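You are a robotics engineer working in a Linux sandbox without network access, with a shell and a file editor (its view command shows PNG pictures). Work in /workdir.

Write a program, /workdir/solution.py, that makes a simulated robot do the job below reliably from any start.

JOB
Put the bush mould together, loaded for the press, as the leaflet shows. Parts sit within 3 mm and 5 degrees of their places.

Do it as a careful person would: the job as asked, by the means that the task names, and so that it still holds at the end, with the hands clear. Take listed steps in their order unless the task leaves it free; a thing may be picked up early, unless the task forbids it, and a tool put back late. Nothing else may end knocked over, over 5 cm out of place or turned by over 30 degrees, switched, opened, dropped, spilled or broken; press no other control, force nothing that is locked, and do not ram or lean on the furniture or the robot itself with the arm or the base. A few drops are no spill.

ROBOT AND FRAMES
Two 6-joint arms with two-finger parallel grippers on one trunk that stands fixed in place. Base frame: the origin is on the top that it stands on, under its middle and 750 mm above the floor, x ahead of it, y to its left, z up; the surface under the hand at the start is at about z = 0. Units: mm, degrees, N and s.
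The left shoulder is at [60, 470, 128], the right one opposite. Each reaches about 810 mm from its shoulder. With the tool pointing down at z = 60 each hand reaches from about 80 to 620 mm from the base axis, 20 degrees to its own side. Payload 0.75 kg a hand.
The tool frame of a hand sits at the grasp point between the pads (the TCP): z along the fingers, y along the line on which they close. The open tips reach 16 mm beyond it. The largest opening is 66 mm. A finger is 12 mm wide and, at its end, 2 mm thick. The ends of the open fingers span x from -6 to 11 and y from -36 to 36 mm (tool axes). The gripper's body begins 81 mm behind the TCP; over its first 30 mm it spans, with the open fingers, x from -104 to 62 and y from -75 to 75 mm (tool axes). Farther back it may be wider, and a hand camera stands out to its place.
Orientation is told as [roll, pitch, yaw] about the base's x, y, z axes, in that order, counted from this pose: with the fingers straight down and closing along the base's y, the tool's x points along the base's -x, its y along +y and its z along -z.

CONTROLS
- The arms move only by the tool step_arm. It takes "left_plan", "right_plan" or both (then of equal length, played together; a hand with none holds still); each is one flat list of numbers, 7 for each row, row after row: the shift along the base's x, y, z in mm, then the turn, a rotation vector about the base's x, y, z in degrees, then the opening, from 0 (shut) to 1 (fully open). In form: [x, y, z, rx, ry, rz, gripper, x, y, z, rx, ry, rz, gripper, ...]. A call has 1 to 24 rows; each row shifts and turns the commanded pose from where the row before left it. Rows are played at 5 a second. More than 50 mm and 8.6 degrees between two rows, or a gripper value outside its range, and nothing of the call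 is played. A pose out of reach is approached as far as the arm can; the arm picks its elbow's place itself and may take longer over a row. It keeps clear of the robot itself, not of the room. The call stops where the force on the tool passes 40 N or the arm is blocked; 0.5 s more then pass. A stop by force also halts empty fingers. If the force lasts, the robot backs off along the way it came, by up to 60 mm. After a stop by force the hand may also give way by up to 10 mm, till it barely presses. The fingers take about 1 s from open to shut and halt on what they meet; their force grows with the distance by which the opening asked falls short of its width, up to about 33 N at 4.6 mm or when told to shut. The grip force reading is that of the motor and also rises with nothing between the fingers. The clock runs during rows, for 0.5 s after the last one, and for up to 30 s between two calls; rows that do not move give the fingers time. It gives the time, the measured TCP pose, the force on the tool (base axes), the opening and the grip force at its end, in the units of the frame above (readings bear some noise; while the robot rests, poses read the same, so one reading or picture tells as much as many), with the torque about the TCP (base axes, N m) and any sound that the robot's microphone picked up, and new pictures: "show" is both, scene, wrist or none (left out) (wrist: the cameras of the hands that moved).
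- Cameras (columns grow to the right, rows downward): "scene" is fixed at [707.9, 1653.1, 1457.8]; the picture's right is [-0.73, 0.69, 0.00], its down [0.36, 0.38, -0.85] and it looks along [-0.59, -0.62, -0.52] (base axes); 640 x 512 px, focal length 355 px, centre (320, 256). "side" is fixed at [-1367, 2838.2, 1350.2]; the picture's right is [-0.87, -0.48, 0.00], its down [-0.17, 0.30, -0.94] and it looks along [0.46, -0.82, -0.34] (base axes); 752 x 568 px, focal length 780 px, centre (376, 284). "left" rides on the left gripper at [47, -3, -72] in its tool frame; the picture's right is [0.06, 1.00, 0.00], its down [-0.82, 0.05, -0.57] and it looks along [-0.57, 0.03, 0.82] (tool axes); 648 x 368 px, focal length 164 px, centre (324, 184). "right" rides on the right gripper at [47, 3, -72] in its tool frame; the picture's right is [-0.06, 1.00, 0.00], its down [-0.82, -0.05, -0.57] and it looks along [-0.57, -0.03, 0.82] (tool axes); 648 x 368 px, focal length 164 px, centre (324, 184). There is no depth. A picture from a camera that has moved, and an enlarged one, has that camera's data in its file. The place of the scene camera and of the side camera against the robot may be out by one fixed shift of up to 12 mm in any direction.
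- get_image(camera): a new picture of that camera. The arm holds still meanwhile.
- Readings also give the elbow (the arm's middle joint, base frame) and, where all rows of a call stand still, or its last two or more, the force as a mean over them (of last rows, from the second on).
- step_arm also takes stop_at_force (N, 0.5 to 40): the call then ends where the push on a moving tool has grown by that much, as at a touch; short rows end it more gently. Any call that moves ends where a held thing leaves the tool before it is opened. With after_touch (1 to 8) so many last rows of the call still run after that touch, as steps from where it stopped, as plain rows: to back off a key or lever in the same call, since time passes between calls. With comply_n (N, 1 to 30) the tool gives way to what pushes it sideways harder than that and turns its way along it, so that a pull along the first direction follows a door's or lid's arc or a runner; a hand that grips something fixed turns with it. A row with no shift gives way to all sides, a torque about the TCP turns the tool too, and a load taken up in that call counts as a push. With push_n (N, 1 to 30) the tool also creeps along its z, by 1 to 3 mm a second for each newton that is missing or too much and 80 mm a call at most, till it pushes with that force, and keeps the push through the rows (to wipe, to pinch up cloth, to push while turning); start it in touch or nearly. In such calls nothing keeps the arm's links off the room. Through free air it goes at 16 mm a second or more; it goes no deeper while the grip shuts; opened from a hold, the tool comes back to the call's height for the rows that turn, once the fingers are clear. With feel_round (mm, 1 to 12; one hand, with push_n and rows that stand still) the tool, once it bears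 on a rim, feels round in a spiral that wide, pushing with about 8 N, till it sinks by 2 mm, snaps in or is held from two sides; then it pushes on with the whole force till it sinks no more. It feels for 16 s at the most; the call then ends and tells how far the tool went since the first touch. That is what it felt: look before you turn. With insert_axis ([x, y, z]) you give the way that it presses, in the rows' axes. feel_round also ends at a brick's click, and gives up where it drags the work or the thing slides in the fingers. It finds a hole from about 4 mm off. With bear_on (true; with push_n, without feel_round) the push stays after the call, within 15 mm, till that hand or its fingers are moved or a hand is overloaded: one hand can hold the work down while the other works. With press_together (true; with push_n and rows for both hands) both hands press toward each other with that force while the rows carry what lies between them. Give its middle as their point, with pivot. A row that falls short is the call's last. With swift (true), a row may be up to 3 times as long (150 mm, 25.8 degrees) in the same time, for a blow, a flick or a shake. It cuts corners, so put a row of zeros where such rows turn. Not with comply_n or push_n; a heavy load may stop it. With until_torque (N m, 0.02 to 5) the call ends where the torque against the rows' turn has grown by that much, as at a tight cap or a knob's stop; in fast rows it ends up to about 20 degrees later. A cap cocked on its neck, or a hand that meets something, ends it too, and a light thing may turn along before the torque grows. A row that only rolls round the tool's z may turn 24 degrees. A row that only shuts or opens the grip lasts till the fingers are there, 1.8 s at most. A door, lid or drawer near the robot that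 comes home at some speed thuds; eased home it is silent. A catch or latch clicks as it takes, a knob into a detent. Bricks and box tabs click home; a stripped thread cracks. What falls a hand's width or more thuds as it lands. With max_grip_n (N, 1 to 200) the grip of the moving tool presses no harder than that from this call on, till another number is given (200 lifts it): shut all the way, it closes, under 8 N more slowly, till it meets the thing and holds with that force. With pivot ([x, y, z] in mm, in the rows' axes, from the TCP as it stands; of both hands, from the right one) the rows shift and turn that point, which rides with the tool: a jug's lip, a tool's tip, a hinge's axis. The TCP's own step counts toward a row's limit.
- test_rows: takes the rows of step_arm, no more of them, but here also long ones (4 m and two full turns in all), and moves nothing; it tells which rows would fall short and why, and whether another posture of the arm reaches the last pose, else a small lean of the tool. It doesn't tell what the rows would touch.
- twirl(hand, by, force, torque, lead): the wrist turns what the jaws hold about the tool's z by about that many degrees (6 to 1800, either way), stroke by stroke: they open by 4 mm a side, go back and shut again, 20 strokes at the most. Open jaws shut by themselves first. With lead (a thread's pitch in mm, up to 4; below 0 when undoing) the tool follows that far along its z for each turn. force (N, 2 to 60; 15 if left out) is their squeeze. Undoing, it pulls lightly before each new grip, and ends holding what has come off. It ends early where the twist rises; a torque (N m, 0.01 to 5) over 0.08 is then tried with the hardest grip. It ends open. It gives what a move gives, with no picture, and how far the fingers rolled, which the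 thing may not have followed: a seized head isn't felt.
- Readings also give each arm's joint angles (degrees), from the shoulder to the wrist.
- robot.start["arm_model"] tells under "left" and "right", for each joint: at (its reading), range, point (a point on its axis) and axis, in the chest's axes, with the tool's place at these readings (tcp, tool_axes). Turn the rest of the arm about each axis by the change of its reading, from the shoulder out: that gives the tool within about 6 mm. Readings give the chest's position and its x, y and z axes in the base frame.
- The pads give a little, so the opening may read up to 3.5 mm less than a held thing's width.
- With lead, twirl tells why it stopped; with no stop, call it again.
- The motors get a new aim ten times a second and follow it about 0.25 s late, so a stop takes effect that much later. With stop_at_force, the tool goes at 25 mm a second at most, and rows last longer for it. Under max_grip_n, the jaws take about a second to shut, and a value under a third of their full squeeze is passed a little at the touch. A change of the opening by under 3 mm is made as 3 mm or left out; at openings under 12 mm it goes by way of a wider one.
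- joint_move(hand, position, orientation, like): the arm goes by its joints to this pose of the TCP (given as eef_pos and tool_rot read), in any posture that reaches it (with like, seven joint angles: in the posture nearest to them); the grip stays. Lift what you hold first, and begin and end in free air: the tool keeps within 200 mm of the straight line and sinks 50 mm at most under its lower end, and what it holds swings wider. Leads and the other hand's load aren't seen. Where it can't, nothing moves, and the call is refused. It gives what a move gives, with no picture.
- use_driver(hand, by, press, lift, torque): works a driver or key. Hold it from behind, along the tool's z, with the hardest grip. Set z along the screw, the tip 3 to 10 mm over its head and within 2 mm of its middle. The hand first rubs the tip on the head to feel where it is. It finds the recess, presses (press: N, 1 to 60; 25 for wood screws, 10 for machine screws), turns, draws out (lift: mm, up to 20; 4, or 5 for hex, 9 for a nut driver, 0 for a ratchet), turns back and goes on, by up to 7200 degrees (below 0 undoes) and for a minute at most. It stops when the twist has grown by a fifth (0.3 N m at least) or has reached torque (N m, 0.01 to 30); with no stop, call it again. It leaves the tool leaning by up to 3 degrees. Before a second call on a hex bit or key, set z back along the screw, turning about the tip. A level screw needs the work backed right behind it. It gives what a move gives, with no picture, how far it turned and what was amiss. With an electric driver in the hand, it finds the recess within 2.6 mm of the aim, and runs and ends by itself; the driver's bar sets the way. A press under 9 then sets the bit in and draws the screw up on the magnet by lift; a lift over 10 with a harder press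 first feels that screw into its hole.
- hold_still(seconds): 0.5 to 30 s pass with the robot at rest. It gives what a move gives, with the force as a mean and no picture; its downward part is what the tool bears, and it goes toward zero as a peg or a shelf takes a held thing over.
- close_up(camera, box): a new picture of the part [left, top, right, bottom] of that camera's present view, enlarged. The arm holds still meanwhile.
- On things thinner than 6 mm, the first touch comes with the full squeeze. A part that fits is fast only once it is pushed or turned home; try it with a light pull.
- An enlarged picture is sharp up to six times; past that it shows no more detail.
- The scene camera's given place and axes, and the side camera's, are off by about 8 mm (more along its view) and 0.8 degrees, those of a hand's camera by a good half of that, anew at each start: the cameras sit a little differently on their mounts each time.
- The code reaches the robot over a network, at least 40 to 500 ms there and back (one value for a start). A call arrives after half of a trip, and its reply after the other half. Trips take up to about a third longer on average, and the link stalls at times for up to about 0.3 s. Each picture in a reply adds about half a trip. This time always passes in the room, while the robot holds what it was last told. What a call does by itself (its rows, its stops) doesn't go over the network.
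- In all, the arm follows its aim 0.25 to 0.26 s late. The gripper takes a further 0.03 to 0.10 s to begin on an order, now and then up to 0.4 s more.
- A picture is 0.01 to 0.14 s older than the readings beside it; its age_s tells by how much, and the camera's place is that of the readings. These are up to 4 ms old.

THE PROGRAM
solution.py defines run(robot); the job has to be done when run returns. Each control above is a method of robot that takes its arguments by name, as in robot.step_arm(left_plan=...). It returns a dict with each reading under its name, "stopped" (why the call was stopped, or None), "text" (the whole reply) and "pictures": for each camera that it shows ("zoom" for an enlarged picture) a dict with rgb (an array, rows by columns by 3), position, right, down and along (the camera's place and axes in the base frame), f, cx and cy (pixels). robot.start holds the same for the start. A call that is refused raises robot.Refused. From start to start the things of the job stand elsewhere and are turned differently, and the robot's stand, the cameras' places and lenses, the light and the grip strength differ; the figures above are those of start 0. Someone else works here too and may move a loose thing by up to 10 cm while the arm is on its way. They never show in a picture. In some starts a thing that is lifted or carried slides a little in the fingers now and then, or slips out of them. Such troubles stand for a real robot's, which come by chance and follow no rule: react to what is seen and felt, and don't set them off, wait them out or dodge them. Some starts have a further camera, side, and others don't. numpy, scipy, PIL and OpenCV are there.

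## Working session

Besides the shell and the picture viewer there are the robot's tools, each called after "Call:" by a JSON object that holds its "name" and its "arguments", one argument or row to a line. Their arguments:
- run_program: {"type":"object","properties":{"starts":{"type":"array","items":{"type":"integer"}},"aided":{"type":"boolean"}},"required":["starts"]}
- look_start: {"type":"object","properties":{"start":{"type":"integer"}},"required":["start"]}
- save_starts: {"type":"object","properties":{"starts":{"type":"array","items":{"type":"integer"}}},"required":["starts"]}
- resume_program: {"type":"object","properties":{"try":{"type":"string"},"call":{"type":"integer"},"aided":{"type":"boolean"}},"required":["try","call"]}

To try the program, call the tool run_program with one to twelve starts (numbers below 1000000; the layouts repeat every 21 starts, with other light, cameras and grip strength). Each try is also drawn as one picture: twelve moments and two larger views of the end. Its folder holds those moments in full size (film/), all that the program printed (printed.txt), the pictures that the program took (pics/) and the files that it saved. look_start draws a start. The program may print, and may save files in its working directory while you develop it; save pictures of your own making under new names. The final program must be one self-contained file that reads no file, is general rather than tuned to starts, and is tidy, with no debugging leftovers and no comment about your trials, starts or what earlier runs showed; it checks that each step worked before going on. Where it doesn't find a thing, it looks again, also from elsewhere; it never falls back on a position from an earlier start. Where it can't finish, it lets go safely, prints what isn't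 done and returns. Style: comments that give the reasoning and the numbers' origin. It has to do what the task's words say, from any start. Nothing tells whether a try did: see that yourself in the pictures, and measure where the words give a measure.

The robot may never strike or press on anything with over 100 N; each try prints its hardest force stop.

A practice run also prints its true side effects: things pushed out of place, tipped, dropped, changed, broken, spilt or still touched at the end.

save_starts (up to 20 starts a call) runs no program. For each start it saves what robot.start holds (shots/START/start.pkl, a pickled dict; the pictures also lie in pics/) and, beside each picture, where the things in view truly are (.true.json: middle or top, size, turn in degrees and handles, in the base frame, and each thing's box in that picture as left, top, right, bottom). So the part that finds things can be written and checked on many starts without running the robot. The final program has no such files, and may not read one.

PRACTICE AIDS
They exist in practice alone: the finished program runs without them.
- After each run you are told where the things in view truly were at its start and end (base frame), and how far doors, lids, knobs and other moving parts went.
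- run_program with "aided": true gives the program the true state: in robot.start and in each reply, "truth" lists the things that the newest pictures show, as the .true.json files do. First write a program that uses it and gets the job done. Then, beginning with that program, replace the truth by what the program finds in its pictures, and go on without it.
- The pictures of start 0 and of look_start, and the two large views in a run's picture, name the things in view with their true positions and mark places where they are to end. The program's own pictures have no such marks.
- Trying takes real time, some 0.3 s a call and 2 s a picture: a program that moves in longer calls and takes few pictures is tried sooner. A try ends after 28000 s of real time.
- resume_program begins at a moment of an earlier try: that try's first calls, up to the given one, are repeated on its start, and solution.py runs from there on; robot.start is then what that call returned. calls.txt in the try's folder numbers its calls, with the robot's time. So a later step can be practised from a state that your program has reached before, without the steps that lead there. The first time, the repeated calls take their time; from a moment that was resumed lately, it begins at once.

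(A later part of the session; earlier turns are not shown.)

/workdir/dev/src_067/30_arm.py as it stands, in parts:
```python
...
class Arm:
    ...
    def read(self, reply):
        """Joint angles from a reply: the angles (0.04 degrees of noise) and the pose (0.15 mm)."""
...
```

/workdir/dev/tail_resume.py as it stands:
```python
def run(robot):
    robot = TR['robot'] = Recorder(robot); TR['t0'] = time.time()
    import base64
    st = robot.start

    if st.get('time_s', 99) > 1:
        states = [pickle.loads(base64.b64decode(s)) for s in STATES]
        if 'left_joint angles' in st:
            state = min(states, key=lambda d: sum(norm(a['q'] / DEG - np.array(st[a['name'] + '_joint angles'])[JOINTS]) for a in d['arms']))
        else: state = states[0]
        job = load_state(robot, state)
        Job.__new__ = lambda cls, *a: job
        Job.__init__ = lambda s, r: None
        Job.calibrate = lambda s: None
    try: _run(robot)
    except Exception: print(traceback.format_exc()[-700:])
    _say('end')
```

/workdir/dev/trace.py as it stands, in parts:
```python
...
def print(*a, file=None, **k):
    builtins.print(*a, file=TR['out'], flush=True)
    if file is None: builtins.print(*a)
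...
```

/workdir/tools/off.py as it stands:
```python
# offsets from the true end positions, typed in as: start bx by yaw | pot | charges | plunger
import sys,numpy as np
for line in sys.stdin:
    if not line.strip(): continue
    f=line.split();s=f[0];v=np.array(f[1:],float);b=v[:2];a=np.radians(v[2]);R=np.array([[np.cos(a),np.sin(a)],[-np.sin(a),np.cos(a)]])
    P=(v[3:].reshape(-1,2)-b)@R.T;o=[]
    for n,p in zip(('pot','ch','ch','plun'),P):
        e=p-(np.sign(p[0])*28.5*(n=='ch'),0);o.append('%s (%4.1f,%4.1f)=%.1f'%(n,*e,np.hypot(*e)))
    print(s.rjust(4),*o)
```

Call:
{"name": "run_program", "arguments": {
  "starts": [500,501,502,503,504,505,506,507,508,509,510,511]
}}

```text
start 500: the program ran to its end; ended at 1117 s after 579 calls; force stops 0; side effects: none; picture: runs/067_start500/film.png
truly, at the start (base frame, mm): mould base middle [272.0, -2.0, 12.0], turned -93.0 degrees; guide pin middle [425.0, 82.0, 50.0], turned -89.0 degrees; guide pin middle [429.0, -126.0, 50.0], turned -89.0 degrees; core pin middle [211.0, -141.0, 20.0], turned -35.0 degrees; inner tube middle [302.0, 295.0, 12.0], turned 56.0 degrees; outer shell middle [144.0, 219.0, 12.0], turned 142.0 degrees; core pin middle [476.0, 24.0, 20.0], turned 98.0 degrees; inner tube middle [466.0, 291.0, 12.0], turned 53.0 degrees; outer shell middle [381.0, 339.0, 12.0], turned 105.0 degrees; core pin middle [366.0, 15.0, 20.0], turned -23.0 degrees; inner tube middle [321.0, 201.0, 12.0], turned -83.0 degrees; outer shell middle [107.0, 314.0, 12.0], turned -65.0 degrees; cavity plate middle [92.0, -208.0, 12.0], turned -88.0 degrees; pot plate middle [328.0, -308.0, 10.0], turned -79.0 degrees; rubber charge middle [161.0, 96.0, 6.0], turned 128.0 degrees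; rubber charge middle [418.0, 163.0, 6.0], turned 138.0 degrees
truly, at the end (base frame, mm): mould base middle [272.0, -2.0, 12.0], turned -93.0 degrees; guide pin middle [277.0, 83.0, 51.0], turned -109.0 degrees; guide pin middle [267.0, -89.0, 51.0], turned -65.0 degrees; core pin middle [272.0, -2.0, 27.0], turned -38.0 degrees; inner tube middle [272.0, -2.0, 36.0], turned 18.0 degrees; outer shell middle [272.0, -2.0, 36.0], turned 157.0 degrees; core pin middle [275.0, 45.0, 27.0], turned -128.0 degrees; inner tube middle [275.0, 45.0, 36.0], turned -25.0 degrees; outer shell middle [269.0, -49.0, 36.0], turned 23.0 degrees; core pin middle [269.0, -49.0, 27.0], turned -70.0 degrees; inner tube middle [269.0, -49.0, 36.0], turned 45.0 degrees; cavity plate middle [272.0, -3.0, 36.0], turned -93.0 degrees; pot plate middle [271.0, -4.0, 58.0], turned -93.0 degrees; rubber charge middle [273.0, 26.0, 58.0], turned 87.0 degrees; rubber charge middle [270.0, -31.0, 58.0], turned 87.0 degrees; plunger plate middle [272.0, -4.0, 75.0], turned -93.0 degrees
Trying again: the rubber charge isn't where it was.
The mould is together and loaded.

start 501: the program ran to its end; ended at 991 s after 525 calls; force stops 0; side effects: none; picture: runs/067_start501/film.png
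truly, at the start (base frame, mm): mould base middle [310.0, -5.0, 12.0], turned -88.0 degrees; guide pin middle [406.0, 77.0, 50.0], turned -80.0 degrees; guide pin middle [441.0, -128.0, 50.0], turned -80.0 degrees; core pin middle [428.0, 256.0, 20.0], turned -6.0 degrees; inner tube middle [280.0, 242.0, 12.0], turned 132.0 degrees; outer shell middle [197.0, -104.0, 12.0], turned -167.0 degrees; core pin middle [478.0, 161.0, 20.0], turned -158.0 degrees; inner tube middle [317.0, 138.0, 12.0], turned -72.0 degrees; outer shell middle [370.0, 146.0, 12.0], turned -105.0 degrees; core pin middle [231.0, 61.0, 20.0], turned -146.0 degrees; inner tube middle [376.0, 288.0, 12.0], turned -146.0 degrees; outer shell middle [208.0, 217.0, 12.0], turned 12.0 degrees; cavity plate middle [140.0, -288.0, 12.0], turned -157.0 degrees; pot plate middle [319.0, -282.0, 10.0], turned -103.0 degrees; rubber charge middle [154.0, -2.0, 6.0], turned 156.0 degrees; rubber charge middle [135.0, 109.0, 6.0], turned 16.0 degrees
truly, at the end (base frame, mm): mould base middle [310.0, -5.0, 12.0], turned -88.0 degrees; guide pin middle [307.0, 81.0, 51.0], turned -99.0 degrees; guide pin middle [313.0, -91.0, 51.0], turned -57.0 degrees; core pin middle [310.0, -5.0, 27.0], turned -33.0 degrees; inner tube middle [312.0, -52.0, 36.0], turned 92.0 degrees; outer shell middle [312.0, -53.0, 36.0], turned -142.0 degrees; core pin middle [309.0, 42.0, 27.0], turned 99.0 degrees; inner tube middle [309.0, 42.0, 36.0], turned -72.0 degrees; outer shell middle [308.0, 41.0, 36.0], turned -105.0 degrees; core pin middle [312.0, -52.0, 27.0], turned 52.0 degrees; inner tube middle [310.0, -5.0, 36.0], turned -174.0 degrees; outer shell middle [310.0, -5.0, 36.0], turned 19.0 degrees; cavity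 plate middle [310.0, -5.0, 36.0], turned -88.0 degrees; pot plate middle [310.0, -5.0, 58.0], turned -88.0 degrees; rubber charge middle [311.0, -33.0, 58.0], turned -88.0 degrees; rubber charge middle [308.0, 24.0, 58.0], turned 92.0 degrees
The mould is together and loaded.

start 502: the program ran to its end; ended at 1391 s after 757 calls; force stops 0; side effects: none; picture: runs/067_start502/film.png
truly, at the start (base frame, mm): mould base middle [271.0, -75.0, 12.0], turned -86.0 degrees; guide pin middle [365.0, 24.0, 50.0], turned -90.0 degrees; guide pin middle [365.0, -184.0, 50.0], turned -90.0 degrees; core pin middle [190.0, 247.0, 20.0], turned -93.0 degrees; inner tube middle [132.0, 143.0, 12.0], turned -2.0 degrees; outer shell middle [13.0, 193.0, 12.0], turned 166.0 degrees; core pin middle [128.0, 36.0, 20.0], turned -65.0 degrees; inner tube middle [168.0, -54.0, 12.0], turned 158.0 degrees; outer shell middle [387.0, 275.0, 12.0], turned -14.0 degrees; core pin middle [417.0, -194.0, 20.0], turned 148.0 degrees; inner tube middle [177.0, 128.0, 12.0], turned 85.0 degrees; outer shell middle [97.0, 90.0, 12.0], turned 150.0 degrees; cavity plate middle [44.0, -221.0, 12.0], turned -118.0 degrees; pot plate middle [272.0, -372.0, 10.0], turned -92.0 degrees; rubber charge middle [353.0, 100.0, 6.0], turned -130.0 degrees; rubber charge middle [486.0, 163.0, 6.0], turned -179.0 degrees
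truly, at the end (base frame, mm): mould base middle [271.0, -75.0, 12.0], turned -86.0 degrees; guide pin middle [265.0, 11.0, 51.0], turned -110.0 degrees; guide pin middle [277.0, -160.0, 51.0], turned -88.0 degrees; core pin middle [267.0, -28.0, 27.0], turned -119.0 degrees; outer shell middle [271.0, -75.0, 36.0], turned -167.0 degrees; inner tube middle [274.0, -122.0, 36.0], turned 175.0 degrees; outer shell middle [268.0, -28.0, 36.0], turned -73.0 degrees; inner tube middle [267.0, -28.0, 36.0], turned 76.0 degrees; outer shell middle [274.0, -122.0, 36.0], turned -178.0 degrees; cavity plate middle [271.0, -75.0, 36.0], turned -86.0 degrees; pot plate middle [271.0, -74.0, 58.0], turned -86.0 degrees; rubber charge middle [274.0, -102.0, 58.0], turned -86.0 degrees; rubber charge middle [269.0, -46.0, 58.0], turned 94.0 degrees; plunger plate middle [271.0, -74.0, 75.0], turned 94.0 degrees; set button middle [251.0, 371.0, 6.0], turned -105.0 degrees; set button middle [185.0, 371.0, 6.0], turned -65.0 degrees
Trying again: the right arm was stopped: stopped in row 5 (right hand): the held thing left the tool; the commanded pose is now the measured one.
Trying again: the fingers stand 0.0 mm apart, so they don't hold the outer shell.
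Trying again: the rubber charge isn't where it was.
Trying again: the right arm was stopped: stopped in row 7 (right hand): the held thing left the tool; the commanded pose is now the measured one.
Trying again: the fingers stand 0.0 mm apart, so they don't hold the plunger plate.
Trying again: the plunger plate doesn't show in its place.
The mould is together and loaded.

start 503: the program ran to its end; ended at 1227 s after 692 calls; force stops 0; side effects: none; picture: runs/067_start503/film.png
truly, at the start (base frame, mm): mould base middle [310.0, -57.0, 12.0], turned -90.0 degrees; guide pin middle [415.0, 74.0, 50.0], turned -90.0 degrees; guide pin middle [415.0, -134.0, 50.0], turned -90.0 degrees; core pin middle [299.0, 103.0, 20.0], turned -149.0 degrees; inner tube middle [411.0, 176.0, 12.0], turned -157.0 degrees; outer shell middle [193.0, -126.0, 12.0], turned -41.0 degrees; core pin middle [342.0, 123.0, 20.0], turned -57.0 degrees; inner tube middle [94.0, 212.0, 12.0], turned 40.0 degrees; outer shell middle [245.0, 184.0, 12.0], turned -14.0 degrees; core pin middle [437.0, -194.0, 20.0], turned 142.0 degrees; inner tube middle [412.0, 234.0, 12.0], turned -90.0 degrees; outer shell middle [302.0, 257.0, 12.0], turned -179.0 degrees; cavity plate middle [155.0, -278.0, 12.0], turned 2.0 degrees; pot plate middle [355.0, -304.0, 10.0], turned -86.0 degrees; rubber charge middle [157.0, -26.0, 6.0], turned 145.0 degrees; rubber charge middle [396.0, 345.0, 6.0], turned -106.0 degrees
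truly, at the end (base frame, mm): mould base middle [310.0, -57.0, 12.0], turned -90.0 degrees; guide pin middle [310.0, 30.0, 51.0], turned -101.0 degrees; guide pin middle [310.0, -142.0, 51.0], turned -79.0 degrees; core pin middle [309.0, -10.0, 27.0], turned -12.0 degrees; inner tube middle [309.0, -104.0, 36.0], turned 145.0 degrees; outer shell middle [310.0, -104.0, 36.0], turned -18.0 degrees; core pin middle [310.0, -104.0, 27.0], turned -72.0 degrees; inner tube middle [309.0, -10.0, 36.0], turned 49.0 degrees; outer shell middle [309.0, -10.0, 36.0], turned -44.0 degrees; core pin middle [310.0, -57.0, 27.0], turned 172.0 degrees; inner tube middle [310.0, -57.0, 36.0], turned -130.0 degrees; outer shell middle [310.0, -57.0, 36.0], turned 161.0 degrees; cavity plate middle [310.0, -57.0, 36.0], turned -90.0 degrees; pot plate middle [310.0, -56.0, 58.0], turned -90.0 degrees; rubber charge middle [309.0, -85.0, 58.0], turned 90.0 degrees; rubber charge middle [310.0, -26.0, 58.0], turned -90.0 degrees
Trying again: the inner tube isn't where it was.
Trying again: the right arm was stopped: stopped in row 8 (right hand): the held thing left the tool; the commanded pose is now the measured one.
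Trying again: the fingers stand 0.0 mm apart, so they don't hold the cavity plate.
Trying again: the left arm was stopped: stopped in row 7 (left hand): the held thing left the tool; the commanded pose is now the measured one.
Trying again: the fingers stand 0.0 mm apart, so they don't hold the outer shell.
Trying again: a pose is out of the left arm's reach.
The mould is together and loaded.

start 504: the program ran to its end; ended at 1129 s after 581 calls; force stops 0; side effects: none; picture: runs/067_start504/film.png
truly, at the start (base frame, mm): mould base middle [268.0, -50.0, 12.0], turned -80.0 degrees; guide pin middle [410.0, 88.0, 50.0], turned -94.0 degrees; guide pin middle [396.0, -119.0, 50.0], turned -94.0 degrees; core pin middle [470.0, -133.0, 20.0], turned -92.0 degrees; inner tube middle [340.0, 299.0, 12.0], turned -71.0 degrees; outer shell middle [485.0, 271.0, 12.0], turned -179.0 degrees; core pin middle [460.0, -8.0, 20.0], turned 69.0 degrees; inner tube middle [297.0, 267.0, 12.0], turned -11.0 degrees; outer shell middle [276.0, 205.0, 12.0], turned 104.0 degrees; core pin middle [139.0, -224.0, 20.0], turned 111.0 degrees; inner tube middle [245.0, 309.0, 12.0], turned 106.0 degrees; outer shell middle [151.0, 333.0, 12.0], turned 77.0 degrees; cavity plate middle [136.0, -80.0, 12.0], turned -77.0 degrees; pot plate middle [337.0, -285.0, 10.0], turned -90.0 degrees; rubber charge middle [354.0, 251.0, 6.0], turned 177.0 degrees; rubber charge middle [366.0, 162.0, 6.0], turned -98.0 degrees
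truly, at the end (base frame, mm): mould base middle [268.0, -50.0, 12.0], turned -80.0 degrees; guide pin middle [252.0, 34.0, 51.0], turned -116.0 degrees; guide pin middle [283.0, -135.0, 51.0], turned -86.0 degrees; core pin middle [276.0, -96.0, 27.0], turned 140.0 degrees; inner tube middle [259.0, -3.0, 36.0], turned -117.0 degrees; core pin middle [259.0, -3.0, 27.0], turned 123.0 degrees; inner tube middle [267.0, -49.0, 36.0], turned -47.0 degrees; outer shell middle [277.0, -96.0, 36.0], turned 80.0 degrees; inner tube middle [276.0, -96.0, 36.0], turned 70.0 degrees; outer shell middle [259.0, -4.0, 36.0], turned 25.0 degrees; cavity plate middle [268.0, -50.0, 36.0], turned -80.0 degrees; pot plate middle [268.0, -51.0, 58.0], turned -79.0 degrees; rubber charge middle [273.0, -78.0, 58.0], turned 101.0 degrees; rubber charge middle [262.0, -22.0, 58.0], turned -79.0 degrees; plunger plate middle [268.0, -51.0, 75.0], turned 101.0 degrees; set button middle [235.0, 357.0, 6.0], turned -40.0 degrees
Trying again: the inner tube isn't where it was.
The mould is together and loaded.

start 505: the program ran to its end; ended at 897 s after 527 calls; force stops 0; side effects: none; picture: runs/067_start505/film.png
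truly, at the start (base frame, mm): mould base middle [290.0, -30.0, 12.0], turned -90.0 degrees; guide pin middle [415.0, 74.0, 50.0], turned -90.0 degrees; guide pin middle [415.0, -134.0, 50.0], turned -90.0 degrees; core pin middle [149.0, 221.0, 20.0], turned 40.0 degrees; inner tube middle [392.0, 156.0, 12.0], turned -160.0 degrees; outer shell middle [333.0, 135.0, 12.0], turned 89.0 degrees; core pin middle [259.0, 166.0, 20.0], turned 63.0 degrees; inner tube middle [209.0, 244.0, 12.0], turned 16.0 degrees; outer shell middle [375.0, 248.0, 12.0], turned 104.0 degrees; core pin middle [363.0, -17.0, 20.0], turned -93.0 degrees; inner tube middle [157.0, 131.0, 12.0], turned -51.0 degrees; outer shell middle [440.0, 340.0, 12.0], turned -17.0 degrees; cavity plate middle [90.0, -205.0, 12.0], turned 119.0 degrees; pot plate middle [341.0, -302.0, 10.0], turned -99.0 degrees; rubber charge middle [126.0, 22.0, 6.0], turned 176.0 degrees; rubber charge middle [459.0, 226.0, 6.0], turned -43.0 degrees
truly, at the end (base frame, mm): mould base middle [290.0, -30.0, 12.0], turned -90.0 degrees; guide pin middle [290.0, 56.0, 51.0], turned -106.0 degrees; guide pin middle [290.0, -116.0, 51.0], turned -76.0 degrees; core pin middle [290.0, -30.0, 27.0], turned 57.0 degrees; inner tube middle [290.0, -30.0, 36.0], turned -174.0 degrees; outer shell middle [290.0, 16.0, 36.0], turned 74.0 degrees; core pin middle [290.0, 17.0, 27.0], turned 35.0 degrees; inner tube middle [290.0, 17.0, 36.0], turned -17.0 degrees; outer shell middle [290.0, -30.0, 36.0], turned 80.0 degrees; core pin middle [290.0, -77.0, 27.0], turned 163.0 degrees; inner tube middle [290.0, -77.0, 36.0], turned -65.0 degrees; outer shell middle [290.0, -77.0, 36.0], turned -78.0 degrees; cavity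 plate middle [290.0, -30.0, 36.0], turned 90.0 degrees; pot plate middle [290.0, -30.0, 58.0], turned -90.0 degrees; rubber charge middle [290.0, -59.0, 58.0], turned -90.0 degrees; rubber charge middle [290.0, -1.0, 58.0], turned -90.0 degrees
The mould is together and loaded.

start 506: the program ran to its end; ended at 1309 s after 684 calls; force stops 0; side effects: none; picture: runs/067_start506/film.png
truly, at the start (base frame, mm): mould base middle [297.0, -41.0, 12.0], turned -95.0 degrees; guide pin middle [440.0, 102.0, 50.0], turned -91.0 degrees; guide pin middle [436.0, -106.0, 50.0], turned -91.0 degrees; core pin middle [243.0, 169.0, 20.0], turned 121.0 degrees; inner tube middle [165.0, 200.0, 12.0], turned 11.0 degrees; outer shell middle [150.0, -29.0, 12.0], turned 110.0 degrees; core pin middle [218.0, -17.0, 20.0], turned 61.0 degrees; inner tube middle [172.0, 315.0, 12.0], turned 89.0 degrees; outer shell middle [59.0, 184.0, 12.0], turned -143.0 degrees; core pin middle [424.0, -160.0, 20.0], turned 92.0 degrees; inner tube middle [207.0, 81.0, 12.0], turned 15.0 degrees; outer shell middle [439.0, 193.0, 12.0], turned 89.0 degrees; cavity plate middle [171.0, -194.0, 12.0], turned -79.0 degrees; pot plate middle [327.0, -310.0, 10.0], turned -113.0 degrees; rubber charge middle [506.0, 193.0, 6.0], turned -140.0 degrees; rubber charge middle [303.0, 176.0, 6.0], turned -97.0 degrees
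truly, at the end (base frame, mm): mould base middle [297.0, -41.0, 12.0], turned -95.0 degrees; guide pin middle [305.0, 45.0, 51.0], turned -113.0 degrees; guide pin middle [290.0, -127.0, 51.0], turned -84.0 degrees; core pin middle [301.0, 6.0, 27.0], turned 89.0 degrees; inner tube middle [301.0, 6.0, 36.0], turned -8.0 degrees; outer shell middle [293.0, -88.0, 36.0], turned 113.0 degrees; core pin middle [297.0, -41.0, 27.0], turned 41.0 degrees; inner tube middle [297.0, -41.0, 36.0], turned 71.0 degrees; outer shell middle [297.0, -41.0, 36.0], turned 115.0 degrees; core pin middle [293.0, -88.0, 27.0], turned 137.0 degrees; inner tube middle [293.0, -87.0, 36.0], turned -153.0 degrees; outer shell middle [301.0, 6.0, 36.0], turned 29.0 degrees; cavity plate middle [297.0, -41.0, 36.0], turned -95.0 degrees; pot plate middle [297.0, -41.0, 58.0], turned -95.0 degrees; rubber charge middle [300.0, -11.0, 58.0], turned 85.0 degrees; rubber charge middle [295.0, -68.0, 58.0], turned -95.0 degrees
Trying again: the left arm was stopped: stopped in row 7 (left hand): the held thing left the tool; the commanded pose is now the measured one.
Trying again: the fingers stand 0.0 mm apart, so they don't hold the inner tube.
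Trying again: the inner tube isn't where it was.
Trying again: the right arm was stopped: stopped in row 7 (right hand): the held thing left the tool; the commanded pose is now the measured one.
Trying again: the fingers stand 0.0 mm apart, so they don't hold the cavity plate.
Trying again: the right arm was stopped: stopped in row 9 (right hand): the held thing left the tool; the commanded pose is now the measured one.
Trying again: the fingers stand 0.0 mm apart, so they don't hold the cavity plate.
The mould is together and loaded.

start 507: the program ran to its end; ended at 1445 s after 796 calls; force stops 0; side effects: none; picture: runs/067_start507/film.png
truly, at the start (base frame, mm): mould base middle [307.0, -39.0, 12.0], turned -80.0 degrees; guide pin middle [415.0, 74.0, 50.0], turned -90.0 degrees; guide pin middle [415.0, -134.0, 50.0], turned -90.0 degrees; core pin middle [278.0, 242.0, 20.0], turned -14.0 degrees; inner tube middle [395.0, 128.0, 12.0], turned 54.0 degrees; outer shell middle [324.0, 161.0, 12.0], turned 5.0 degrees; core pin middle [280.0, 150.0, 20.0], turned -66.0 degrees; inner tube middle [389.0, 200.0, 12.0], turned 102.0 degrees; outer shell middle [141.0, 4.0, 12.0], turned -147.0 degrees; core pin middle [80.0, -8.0, 20.0], turned -7.0 degrees; inner tube middle [470.0, 18.0, 12.0], turned 174.0 degrees; outer shell middle [193.0, 147.0, 12.0], turned 12.0 degrees; cavity plate middle [130.0, -224.0, 12.0], turned -175.0 degrees; pot plate middle [338.0, -404.0, 10.0], turned 88.0 degrees; rubber charge middle [347.0, 287.0, 6.0], turned 108.0 degrees; rubber charge middle [185.0, 77.0, 6.0], turned 50.0 degrees
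truly, at the end (base frame, mm): mould base middle [307.0, -39.0, 12.0], turned -80.0 degrees; guide pin middle [291.0, 45.0, 51.0], turned -107.0 degrees; guide pin middle [322.0, -124.0, 51.0], turned -84.0 degrees; core pin middle [307.0, -40.0, 27.0], turned -2.0 degrees; inner tube middle [377.0, 58.0, 9.0], turned 16.0 degrees; outer shell middle [324.0, 161.0, 12.0], turned 5.0 degrees; core pin middle [315.0, -85.0, 27.0], turned -114.0 degrees; inner tube middle [315.0, -85.0, 36.0], turned 100.0 degrees; outer shell middle [141.0, 4.0, 12.0], turned -147.0 degrees; core pin middle [298.0, 7.0, 27.0], turned -132.0 degrees; inner tube middle [307.0, -40.0, 36.0], turned 169.0 degrees; outer shell middle [193.0, 147.0, 12.0], turned 12.0 degrees; cavity plate middle [130.0, -224.0, 12.0], turned -175.0 degrees; pot plate middle [338.0, -404.0, 10.0], turned 88.0 degrees; rubber charge middle [347.0, 287.0, 6.0], turned 108.0 degrees; rubber charge middle [185.0, 77.0, 6.0], turned 50.0 degrees
The core pin came to rest 15 mm above its place; aiming again.
Trying again: the left arm was stopped: stopped in row 6 (left hand): the held thing left the tool; the commanded pose is now the measured one.
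Trying again: the fingers stand 0.0 mm apart, so they don't hold the core pin.
Trying again: the left arm was stopped: stopped in row 14 (left hand): the held thing left the tool; the commanded pose is now the measured one.
Trying again: the fingers stand 0.0 mm apart, so they don't hold the inner tube.
Trying again: neither arm can bring the inner tube to its place.
Trying again: neither arm can bring the inner tube to its place.
Trying again: neither arm can bring the inner tube to its place.
Trying again: neither arm can bring the inner tube to its place.
Trying again: neither arm can bring the inner tube to its place.
Trying again: neither arm can bring the inner tube to its place.
Trying again: neither arm can bring the inner tube to its place.
Trying again: neither arm can bring the inner tube to its place.
Trying again: neither arm can bring the inner tube to its place.
Trying again: neither arm can bring the inner tube to its place.
Trying again: neither arm can bring the inner tube to its place.
Trying again: neither arm can bring the inner tube to its place.
Trying again: neither arm can bring the inner tube to its place.
Stopping, as neither arm can bring the inner tube to its place. Not in the mould: inner tube, cavity plate, outer shell, outer shell, outer shell, pot plate, rubber charge, rubber charge, plunger plate.

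start 508: the program ran to its end; ended at 979 s after 553 calls; force stops 0; side effects: none; picture: runs/067_start508/film.png
truly, at the start (base frame, mm): mould base middle [242.0, 5.0, 12.0], turned -84.0 degrees; guide pin middle [406.0, 111.0, 50.0], turned -92.0 degrees; guide pin middle [397.0, -97.0, 50.0], turned -92.0 degrees; core pin middle [237.0, 155.0, 20.0], turned -12.0 degrees; inner tube middle [162.0, 257.0, 12.0], turned -78.0 degrees; outer shell middle [11.0, 126.0, 12.0], turned -148.0 degrees; core pin middle [311.0, 209.0, 20.0], turned 98.0 degrees; inner tube middle [81.0, 18.0, 12.0], turned -87.0 degrees; outer shell middle [346.0, 357.0, 12.0], turned 122.0 degrees; core pin middle [154.0, -14.0, 20.0], turned 13.0 degrees; inner tube middle [265.0, 228.0, 12.0], turned -139.0 degrees; outer shell middle [374.0, 188.0, 12.0], turned 175.0 degrees; cavity plate middle [74.0, -236.0, 12.0], turned -44.0 degrees; pot plate middle [253.0, -283.0, 10.0], turned -90.0 degrees; rubber charge middle [101.0, 145.0, 6.0], turned -116.0 degrees; rubber charge middle [461.0, 262.0, 6.0], turned 96.0 degrees
truly, at the end (base frame, mm): mould base middle [242.0, 5.0, 12.0], turned -84.0 degrees; guide pin middle [234.0, 92.0, 51.0], turned -121.0 degrees; guide pin middle [252.0, -79.0, 51.0], turned -75.0 degrees; core pin middle [237.0, 52.0, 27.0], turned -34.0 degrees; inner tube middle [247.0, -41.0, 36.0], turned -103.0 degrees; outer shell middle [238.0, 52.0, 36.0], turned 177.0 degrees; core pin middle [247.0, -42.0, 27.0], turned 62.0 degrees; inner tube middle [237.0, 52.0, 36.0], turned -150.0 degrees; outer shell middle [247.0, -42.0, 36.0], turned 53.0 degrees; core pin middle [242.0, 5.0, 27.0], turned 6.0 degrees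; inner tube middle [243.0, 5.0, 36.0], turned -165.0 degrees; outer shell middle [242.0, 5.0, 36.0], turned 143.0 degrees; cavity plate middle [243.0, 6.0, 36.0], turned -84.0 degrees; pot plate middle [243.0, 7.0, 58.0], turned -84.0 degrees; rubber charge middle [246.0, -22.0, 58.0], turned -84.0 degrees; rubber charge middle [241.0, 36.0, 58.0], turned -84.0 degrees
The mould is together and loaded.

start 509: the program ran to its end; ended at 1312 s after 656 calls; force stops 0; side effects: none; picture: runs/067_start509/film.png
truly, at the start (base frame, mm): mould base middle [253.0, 15.0, 12.0], turned -80.0 degrees; guide pin middle [401.0, 129.0, 50.0], turned -98.0 degrees; guide pin middle [374.0, -78.0, 50.0], turned -98.0 degrees; core pin middle [138.0, 38.0, 20.0], turned -85.0 degrees; inner tube middle [247.0, 179.0, 12.0], turned -112.0 degrees; outer shell middle [92.0, 253.0, 12.0], turned -21.0 degrees; core pin middle [316.0, 209.0, 20.0], turned 167.0 degrees; inner tube middle [294.0, 354.0, 12.0], turned 122.0 degrees; outer shell middle [402.0, 247.0, 12.0], turned -98.0 degrees; core pin middle [513.0, -276.0, 20.0], turned -139.0 degrees; inner tube middle [272.0, 223.0, 12.0], turned -98.0 degrees; outer shell middle [259.0, 285.0, 12.0], turned 79.0 degrees; cavity plate middle [98.0, -190.0, 12.0], turned -107.0 degrees; pot plate middle [239.0, -270.0, 10.0], turned -70.0 degrees; rubber charge middle [37.0, 320.0, 6.0], turned 173.0 degrees; rubber charge middle [90.0, 163.0, 6.0], turned 103.0 degrees
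truly, at the end (base frame, mm): mould base middle [253.0, 15.0, 12.0], turned -80.0 degrees; guide pin middle [239.0, 99.0, 51.0], turned -159.0 degrees; guide pin middle [267.0, -71.0, 51.0], turned -76.0 degrees; inner tube middle [245.0, 62.0, 36.0], turned -129.0 degrees; outer shell middle [262.0, -31.0, 36.0], turned -23.0 degrees; core pin middle [261.0, -31.0, 27.0], turned 115.0 degrees; inner tube middle [253.0, 15.0, 36.0], turned 74.0 degrees; outer shell middle [246.0, 61.0, 36.0], turned -139.0 degrees; inner tube middle [261.0, -31.0, 36.0], turned -132.0 degrees; outer shell middle [253.0, 15.0, 36.0], turned 47.0 degrees; cavity plate middle [254.0, 15.0, 36.0], turned 99.0 degrees; pot plate middle [254.0, 14.0, 58.0], turned -81.0 degrees; rubber charge middle [249.0, 43.0, 58.0], turned 100.0 degrees; rubber charge middle [259.0, -15.0, 58.0], turned 100.0 degrees; plunger plate middle [254.0, 13.0, 75.0], turned -81.0 degrees; set button middle [251.0, 407.0, 6.0], turned -80.0 degrees
Trying again: the left arm was stopped: stopped in row 6 (left hand): the held thing left the tool; the commanded pose is now the measured one.
Trying again: the fingers stand 0.0 mm apart, so they don't hold the guide pin.
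Trying again: the fingers stand 0.0 mm apart, so they don't hold the inner tube.
The mould is together and loaded.

start 510: the program ran to its end; ended at 927 s after 546 calls; force stops 0; side effects: none; picture: runs/067_start510/film.png
truly, at the start (base frame, mm): mould base middle [301.0, -14.0, 12.0], turned -95.0 degrees; guide pin middle [441.0, 96.0, 50.0], turned -84.0 degrees; guide pin middle [461.0, -111.0, 50.0], turned -84.0 degrees; core pin middle [337.0, -165.0, 20.0], turned 148.0 degrees; inner tube middle [169.0, -20.0, 12.0], turned -11.0 degrees; outer shell middle [569.0, 230.0, 12.0], turned 18.0 degrees; core pin middle [224.0, 179.0, 20.0], turned 43.0 degrees; inner tube middle [349.0, 215.0, 12.0], turned 17.0 degrees; outer shell middle [425.0, 199.0, 12.0], turned 121.0 degrees; core pin middle [167.0, -60.0, 20.0], turned 121.0 degrees; inner tube middle [351.0, 287.0, 12.0], turned 37.0 degrees; outer shell middle [86.0, 148.0, 12.0], turned 71.0 degrees; cavity plate middle [172.0, -240.0, 12.0], turned 149.0 degrees; pot plate middle [331.0, -304.0, 10.0], turned -94.0 degrees; rubber charge middle [109.0, 30.0, 6.0], turned 118.0 degrees; rubber charge middle [294.0, 180.0, 6.0], turned -103.0 degrees
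truly, at the end (base frame, mm): mould base middle [301.0, -14.0, 12.0], turned -95.0 degrees; guide pin middle [307.0, 72.0, 51.0], turned -102.0 degrees; guide pin middle [294.0, -100.0, 51.0], turned -70.0 degrees; core pin middle [304.0, 33.0, 27.0], turned -174.0 degrees; inner tube middle [297.0, -61.0, 36.0], turned -2.0 degrees; outer shell middle [304.0, 34.0, 36.0], turned -50.0 degrees; core pin middle [297.0, -61.0, 27.0], turned -10.0 degrees; inner tube middle [304.0, 33.0, 36.0], turned -47.0 degrees; outer shell middle [301.0, -13.0, 36.0], turned 88.0 degrees; inner tube middle [300.0, -14.0, 36.0], turned 2.0 degrees; outer shell middle [297.0, -60.0, 36.0], turned 66.0 degrees; cavity plate middle [301.0, -13.0, 36.0], turned 86.0 degrees; pot plate middle [301.0, -14.0, 58.0], turned -94.0 degrees; rubber charge middle [302.0, 14.0, 58.0], turned 86.0 degrees; rubber charge middle [299.0, -43.0, 58.0], turned -95.0 degrees; plunger plate middle [301.0, -15.0, 75.0], turned -94.0 degrees
The mould is together and loaded.

start 511: the program ran to its end; ended at 979 s after 558 calls; force stops 0; side effects: none; picture: runs/067_start511/film.png
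truly, at the start (base frame, mm): mould base middle [300.0, 21.0, 12.0], turned -92.0 degrees; guide pin middle [401.0, 90.0, 50.0], turned -86.0 degrees; guide pin middle [415.0, -118.0, 50.0], turned -86.0 degrees; core pin middle [470.0, -78.0, 20.0], turned 100.0 degrees; inner tube middle [336.0, 172.0, 12.0], turned 128.0 degrees; outer shell middle [154.0, -38.0, 12.0], turned -180.0 degrees; core pin middle [581.0, -304.0, 20.0], turned 165.0 degrees; inner tube middle [426.0, 140.0, 12.0], turned 152.0 degrees; outer shell middle [193.0, 55.0, 12.0], turned -102.0 degrees; core pin middle [247.0, -125.0, 20.0], turned 105.0 degrees; inner tube middle [189.0, 144.0, 12.0], turned 111.0 degrees; outer shell middle [303.0, 244.0, 12.0], turned 76.0 degrees; cavity plate middle [65.0, -144.0, 12.0], turned -20.0 degrees; pot plate middle [310.0, -289.0, 10.0], turned -82.0 degrees; rubber charge middle [192.0, 217.0, 6.0], turned -174.0 degrees; rubber charge middle [419.0, 310.0, 6.0], turned -150.0 degrees
truly, at the end (base frame, mm): mould base middle [300.0, 21.0, 12.0], turned -92.0 degrees; guide pin middle [304.0, 107.0, 51.0], turned -81.0 degrees; guide pin middle [297.0, -65.0, 51.0], turned -68.0 degrees; inner tube middle [300.0, 21.0, 36.0], turned 156.0 degrees; outer shell middle [298.0, -27.0, 36.0], turned -167.0 degrees; core pin middle [302.0, 68.0, 27.0], turned -168.0 degrees; inner tube middle [302.0, 68.0, 36.0], turned -34.0 degrees; outer shell middle [302.0, 67.0, 36.0], turned -132.0 degrees; core pin middle [300.0, 21.0, 27.0], turned 118.0 degrees; inner tube middle [298.0, -26.0, 36.0], turned 82.0 degrees; outer shell middle [301.0, 20.0, 36.0], turned 48.0 degrees; cavity plate middle [300.0, 21.0, 36.0], turned -92.0 degrees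; pot plate middle [300.0, 21.0, 58.0], turned -92.0 degrees; rubber charge middle [303.0, 50.0, 58.0], turned 87.0 degrees; rubber charge middle [299.0, -7.0, 58.0], turned 88.0 degrees; plunger plate middle [300.0, 20.0, 75.0], turned -92.0 degrees
Trying again: the pot plate isn't where it was.
The mould is together and loaded.
```

```bash
cd /workdir; python3 tools/off.py <<'E'
500 272 -2 -93 271 -4 273 26 270 -31 272 -4
501 310 -5 -88 310 -5 311 -33 308 24
502 271 -75 -86 271 -74 274 -102 269 -46 271 -74
503 310 -57 -90 310 -56 309 -85 310 -26
504 268 -50 -80 268 -51 273 -78 262 -22 268 -51
505 290 -30 -90 290 -30 290 -59 290 -1
506 297 -41 -95 297 -41 300 -11 295 -68
508 242 5 -84 243 7 246 -22 241 36
509 253 15 -80 254 14 249 43 259 -15 254 13
510 301 -14 -95 301 -14 302 14 299 -43 301 -15
511 300 21 -92 300 21 303 50 299 -7 300 20
E
ls runs/067_start507 runs/067_start507/film; ls runs/067_start507/pics | wc -l; ls runs/067_start507/pics | tail -5; grep -n "left the tool" runs/067_start507/calls.txt | cut -c1-200; sed -n '225,300p' runs/067_start507/calls.txt | cut -c1-100 | head -5
```

```text
 500 pot ( 2.0,-0.9)=2.2 ch ( 0.5,-0.5)=0.7 ch ( 0.6,-0.5)=0.7 plun ( 2.0, 0.1)=2.0
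 501 pot ( 0.0, 0.0)=0.0 ch (-0.5, 0.0)=0.5 ch (-0.6,-1.0)=1.1
 502 pot (-1.0, 0.1)=1.0 ch (-1.4, 1.1)=1.8 ch (-0.6, 0.0)=0.6 plun (-1.0, 0.1)=1.0
 503 pot (-1.0, 0.0)=1.0 ch (-0.5,-1.0)=1.1 ch (-2.5, 0.0)=2.5
 504 pot ( 1.0,-0.2)=1.0 ch (-0.1, 0.1)=0.1 ch (-0.1,-1.0)=1.1 plun ( 1.0,-0.2)=1.0
 505 pot ( 0.0, 0.0)=0.0 ch ( 0.5,-0.0)=0.5 ch (-0.5, 0.0)=0.5
 506 pot ( 0.0, 0.0)=0.0 ch (-1.6, 0.4)=1.7 ch (-1.4, 0.4)=1.5
 508 pot (-1.9, 1.2)=2.2 ch (-1.2, 1.2)=1.7 ch (-2.4, 2.2)=3.3
 509 pot ( 1.2, 0.8)=1.4 ch ( 0.2, 0.9)=1.0 ch ( 2.1, 0.7)=2.2 plun ( 2.1, 0.6)=2.2
 510 pot ( 0.0, 0.0)=0.0 ch ( 0.5,-1.4)=1.5 ch ( 0.6, 0.5)=0.8 plun ( 1.0, 0.1)=1.0
 511 pot ( 0.0, 0.0)=0.0 ch (-0.6, 2.0)=2.1 ch (-0.5,-0.0)=0.5 plun ( 1.0, 0.0)=1.0
runs/067_start507:
calls.txt
film
film.png
pics
printed.txt
solution.py

runs/067_start507/film:
00_0s.png
01_46s.png
02_87s.png
03_150s.png
04_209s.png
05_292s.png
06_380s.png
07_560s.png
08_855s.png
09_1090s.png
10_1279s.png
11_1445s.png
736
844_zoom.png
846_zoom.json
846_zoom.png
847_zoom.json
847_zoom.png
225 351.0 s close_up
226 351.1 s close_up
227 353.1 s step_arm
228 353.2 s close_up
229 353.2 s close_up
```

View /workdir/runs/067_start507/film.png

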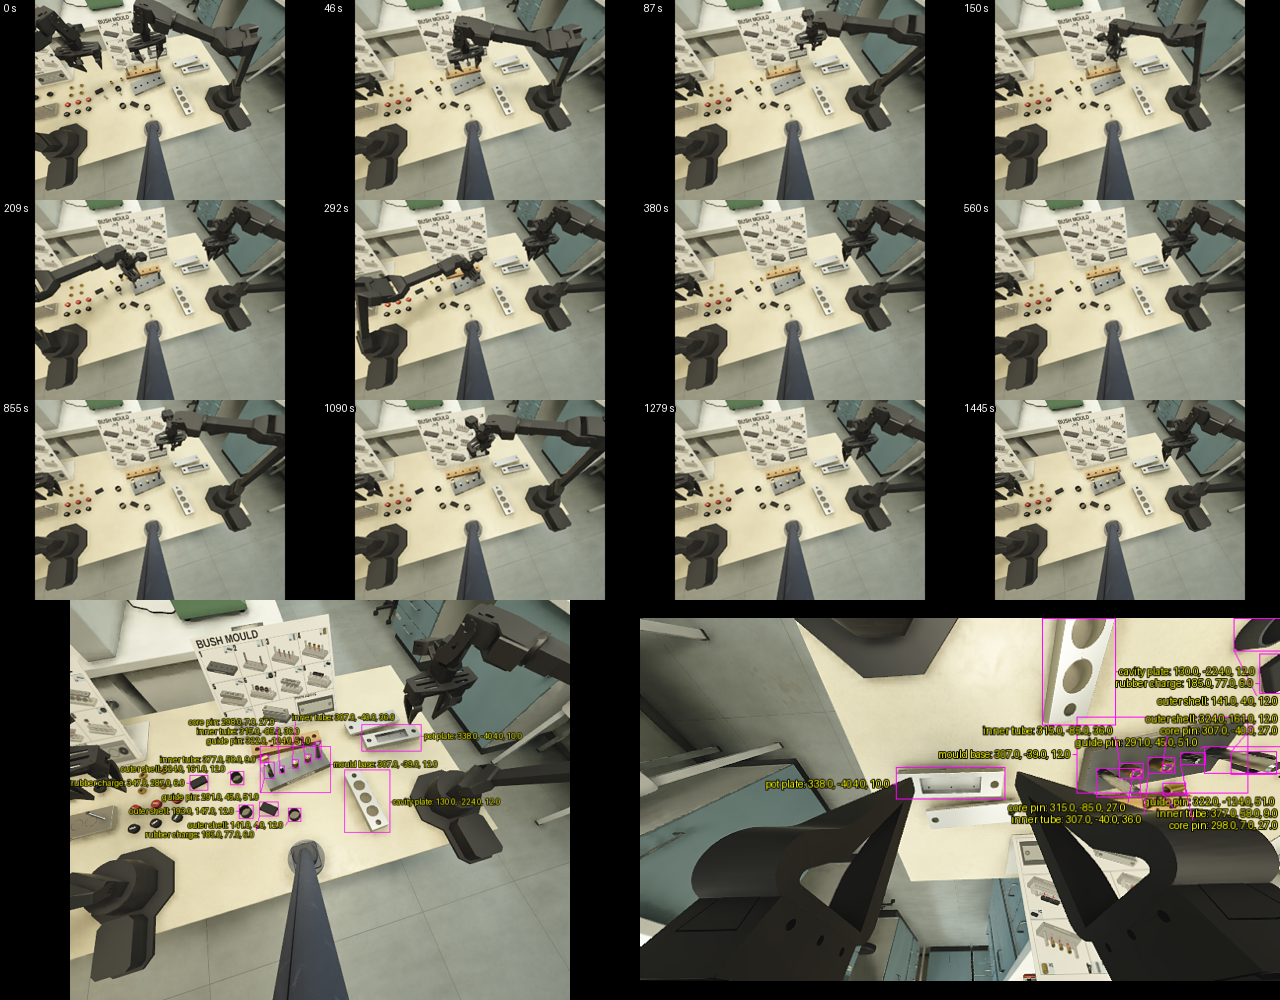

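```bash
cd /workdir; grep -l "SHOVED" runs/*/trace.txt | tr '\n' ' '; echo; grep -h -B2 -A3 "SHOVED" runs/*/trace.txt | grep "SITS\|SHOVED" | cut -c1-130 | head -70; cat dev/rec.py; cat resume.sh; ls dev; python3 - <<'E'
import json,glob
f=sorted(glob.glob('/workdir/shots/*/pics/*left.true.json'))[0]; print(open(f).read()[:500])
E
```

```text
runs/056_start52/trace.txt runs/057_start40/trace.txt runs/058_start36/trace.txt runs/059_start223/trace.txt runs/062_start401/trace.txt 
[  56  238s] SHOVED left [ 3. -0.  0.] 18 calls
[  60  246s]   SITS pot plate [-1.  -0.  -0.3] deg [ 1.7  0.2 -0.9] mm home 0.76 raised 0.78
[  68  270s] SHOVED right [-1.7  0.   0. ] 8 calls
[  71  276s]   SITS pot plate [-1.  -0.  -0.2] deg [-0.2  0.3 -1. ] mm home 0.55 raised 0.57
[  90  410s] SHOVED right [-3.  0.  0.] 18 calls
[  94  417s]   SITS pot plate [-1.1 -0.1  0. ] deg [-1.9  0.6 -1. ] mm home 0.56 raised 0.58
[ 102  444s] SHOVED left [1.9 0.  0. ] 8 calls
[ 105  450s]   SITS pot plate [-1. -0. -0.] deg [ 0.3  0.4 -0.8] mm home 0.75 raised 0.76
[ 197  709s] SHOVED left [ 3. -0.  0.] 14 calls
[ 201  714s]   SITS plunger plate [-0.9 -0.1 -0.3] deg [ 2.6 -0.  -0.4] mm home 0.81 raised 0.84
[ 209  740s] SHOVED right [-1.9 -0.   0. ] 8 calls
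[ 212  746s]   SITS plunger plate [-0.3  0.  -0.1] deg [-0.4  0.1 -0.1] mm home 0.68 raised 0.68
[ 226  835s] SHOVED right [-3.  0.  0.] 13 calls
[ 230  842s]   SITS plunger plate [-0.2  0.  -0. ] deg [-2.4  0.2 -0.1] mm home 0.68 raised 0.68
[ 241  893s] SHOVED left [1.7 0.  0. ] 11 calls
[ 244  899s]   SITS plunger plate [-0.9  0.  -0.1] deg [-0.2 -0.2 -0.4] mm home 0.82 raised 0.85
[  59  236s] SHOVED left [ 3. -0.  0.] 17 calls
[  63  243s]   SITS pot plate [-0.9  0.1 -0.1] deg [ 2.  -0.2 -0.9] mm home 0.78 raised 0.78
[  80  397s] SHOVED right [-2.  0.  0.] 17 calls
[  83  403s]   SITS pot plate [-0.9  0.1  0. ] deg [-2.1 -0.1 -0.8] mm home 0.76 raised 0.77
[  91  432s] SHOVED left [ 2.1 -0.   0. ] 8 calls
[  94  439s]   SITS pot plate [-0.9  0.  -0. ] deg [ 0.4 -0.1 -0.8] mm home 0.75 raised 0.76
[ 113  598s] SHOVED right [-3.  0.  0.] 18 calls
[ 117  607s]   SITS pot plate [-0.9  0.   0. ] deg [-2.1 -0.1 -0.8] mm home 0.76 raised 0.76
[ 125  636s] SHOVED left [2.1 0.  0. ] 8 calls
[ 128  643s]   SITS pot plate [-0.9  0.1  0.1] deg [-0.1 -0.1 -0.8] mm home 0.76 raised 0.77
[ 218  892s] SHOVED left [ 3. -0.  0.] 10 calls
[ 222  899s]   SITS plunger plate [-0.6  0.1  0. ] deg [ 2.1  0.2 -0.5] mm home 0.86 raised 0.88
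[ 232  944s] SHOVED right [-1.4  0.   0. ] 10 calls
[ 235  950s]   SITS plunger plate [-0.7  0.2  0.1] deg [-1.1  0.  -0.5] mm home 0.86 raised 0.88
[ 254 1103s] SHOVED right [-3.  0.  0.] 18 calls
[ 258 1110s]   SITS plunger plate [-0.6  0.2  0.2] deg [-2.5 -0.  -0.4] mm home 0.86 raised 0.87
[ 267 1142s] SHOVED left [ 1.8 -0.   0. ] 9 calls
[ 270 1148s]   SITS plunger plate [-0.6  0.2  0.2] deg [-0.3 -0.  -0.5] mm home 0.86 raised 0.88
[  53  189s] SHOVED left [ 3. -0.  0.] 18 calls
[  57  195s]   SITS pot plate [-0.8  0.1  0.1] deg [ 2.  -0.1 -0.8] mm home 0.79 raised 0.79
[  66  227s] SHOVED right [-2. -0.  0.] 9 calls
[  69  233s]   SITS pot plate [-0.8 -0.   0.1] deg [-0.5 -0.1 -0.9] mm home 0.81 raised 0.81
[  88  352s] SHOVED right [-3.  0.  0.] 18 calls
[  92  359s]   SITS pot plate [-0.8 -0.   0.3] deg [-2.2  0.2 -0.9] mm home 0.78 raised 0.78
[ 100  382s] SHOVED left [ 2.2 -0.   0. ] 8 calls
[ 103  388s]   SITS pot plate [-0.8  0.1  0.2] deg [ 0.4  0.3 -0.9] mm home 0.75 raised 0.75
[ 201  690s] SHOVED left [ 3. -0.  0.] 14 calls
[ 205  698s]   SITS plunger plate [-0.6  0.1  0.1] deg [ 2.6  0.3 -0.5] mm home 0.86 raised 0.87
[ 215  750s] SHOVED right [-1.9  0.   0. ] 10 calls
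[ 218  757s]   SITS plunger plate [-0.5  0.1  0.2] deg [ 0.1  0.1 -0.6] mm home 0.88 raised 0.89
[ 237  899s] SHOVED right [-3.  0.  0.] 18 calls
[ 241  906s]   SITS plunger plate [-0.5  0.1  0.3] deg [-2.8  0.1 -0.6] mm home 0.88 raised 0.89
[ 252  961s] SHOVED left [2.1 0.  0. ] 11 calls
[ 255  968s]   SITS plunger plate [-0.6  0.1  0.1] deg [-0.1  0.2 -0.4] mm home 0.87 raised 0.88
[ 453 1118s]   SHOVED pot plate right [-1.7 -0.   0. ]
[ 456 1125s]   SITS pot plate [-0.8  0.1  0.3] deg [ 0.6 -0.1 -1. ] mm home 0.80 raised 0.80
[ 469 1065s]   SHOVED pot plate right [-1.3  0.   0. ]
[ 472 1072s]   SITS pot plate [-1.   0.1 -0. ] deg [ 0.  -0.4 -0.9] mm home 0.77 raised 0.78

# ================================================================ dev only
import pickle, time, traceback, os
np.set_printoptions(precision=2, suppress=True, linewidth=200)
class Recorder:
    """logs every call; pictures are kept as png bytes"""
    def __init__(s, robot):
        s._r = robot; s.start = robot.start; s.Refused = robot.Refused; s.log = []; s.truth = robot.start.get('truth'); s.tag = ''
        s.f = open('log.pkl', 'wb'); pickle.dump(s.pack(robot.start), s.f)
    def pack(s, r):
        r = dict(r)
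        if r.get('pictures'):
            r['pictures'] = {k: dict(v, rgb=cv2.imencode('.png', np.asarray(v['rgb']))[1]) for k, v in r['pictures'].items()}
        return r
    def __getattr__(s, name):
        def call(**kw):
            r = getattr(s._r, name)(**kw)
            s.last = r; s.log.append(name)
            if r.get('truth') is not None: s.truth = r['truth']
            pickle.dump((name, kw, s.pack(r), s.tag), s.f); s.f.flush()
            return r
        return call
#!/bin/bash
# resume.sh RUN:CALL ... : dev build that goes on from whichever saved state fits robot.start (else runs from the start)
cd /workdir
(cat src/[0-9]*.py dev/rec.py dev/trace.py $EXTRA; echo "_run = run"; echo "STATES = ["
for x in "$@"; do echo "'$(base64 -w0 runs/${x%%:*}/states/$(printf %04d ${x##*:}).pkl)',"; done; echo "]"; cat dev/tail_resume.py) > solution.py
python3 -m py_compile solution.py && rm -rf __pycache__ && wc -l solution.py
_all.py
an1.py
an10.py
an11.py
an12.py
an13.py
an14.py
an15.py
an16.py
an17.py
an18.py
an19.py
an2.py
an20.py
an21.py
an22.py
an23.py
an24.py
an25.py
an26.py
an27.py
an28.py
an29.py
an3.py
an30.py
an31.py
an4.py
an40.py
an5.py
an6.py
an7.py
an8.py
an9.py
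cal_008_start0.pkl
cal_008_start2.pkl
cal_010_start12.pkl
cal_010_start5.pkl
cal_010_start7.pkl
cal_016_start0.pkl
calls.py
exp_head.py
fin.py
final_028.py
final_036.py
final_050.py
final_060.py
final_067.py
fit0.py
lag.py
lib0.py
mc.py
offline.py
picview.py
plun.py
probe.py
probe_stack.py
probe_top.py
rec.py
replay.py
show.py
src_028
src_036
src_050
src_060
src_065
src_067
st.py
stock_008_start0.pkl
stock_008_start2.pkl
stock_010_start12.pkl
stock_010_start5.pkl
stock_010_start7.pkl
t1.py
t2.py
t20.py
t21.py
t22.py
t23.py
t24.py
t25.py
t26.py
t27.py
t28.py
t3.py
t30.py
t31.py
t32.py
t33.py
t34.py
t35.py
t36.py
t37.py
t38.py
t39.py
t4.py
t40.py
t41.py
t42.py
t43.py
t44.py
t4b.py
t4c.py
t4d.py
t5.py
t50.py
t51.py
t52.py
t6.py
t7.py
tail_collect.py
tail_drag.py
tail_empty.py
tail_guard.py
tail_job.py
tail_leaf.py
tail_move.py
tail_noise.py
tail_noise2.py
tail_resume.py
tail_stop.py
tilt.py
trace.py
x_cock.py
x_drop.py
x_empty.py
x_foreign.py
x_lean.py
x_redo.py
x_wall.py
{"time_s": 0.0, "things": [{"name": "mould base", "centre": [268.0, -50.0, 12.0], "size": [220.0, 90.0, 24.0], "yaw": -80.0, "tilt": 0, "foot_top_z": [0.0, 24.0], "box": [117, 0, 309, 86]}, {"name": "guide pin", "centre": [410.0, 88.0, 50.0], "size": [16.0, 16.0, 87.0], "yaw": -94.0, "tilt": 0, "foot_top_z": [6.0, 93.0], "box": [312, 140, 323, 167]}, {"name": "guide pin", "centre": [396.0, -119.0, 50.0], "size": [16.0, 16.0, 87.0], "yaw": -94.0, "tilt": 0, "foot_top_z": [6.0, 93.0], "box": [169,
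```

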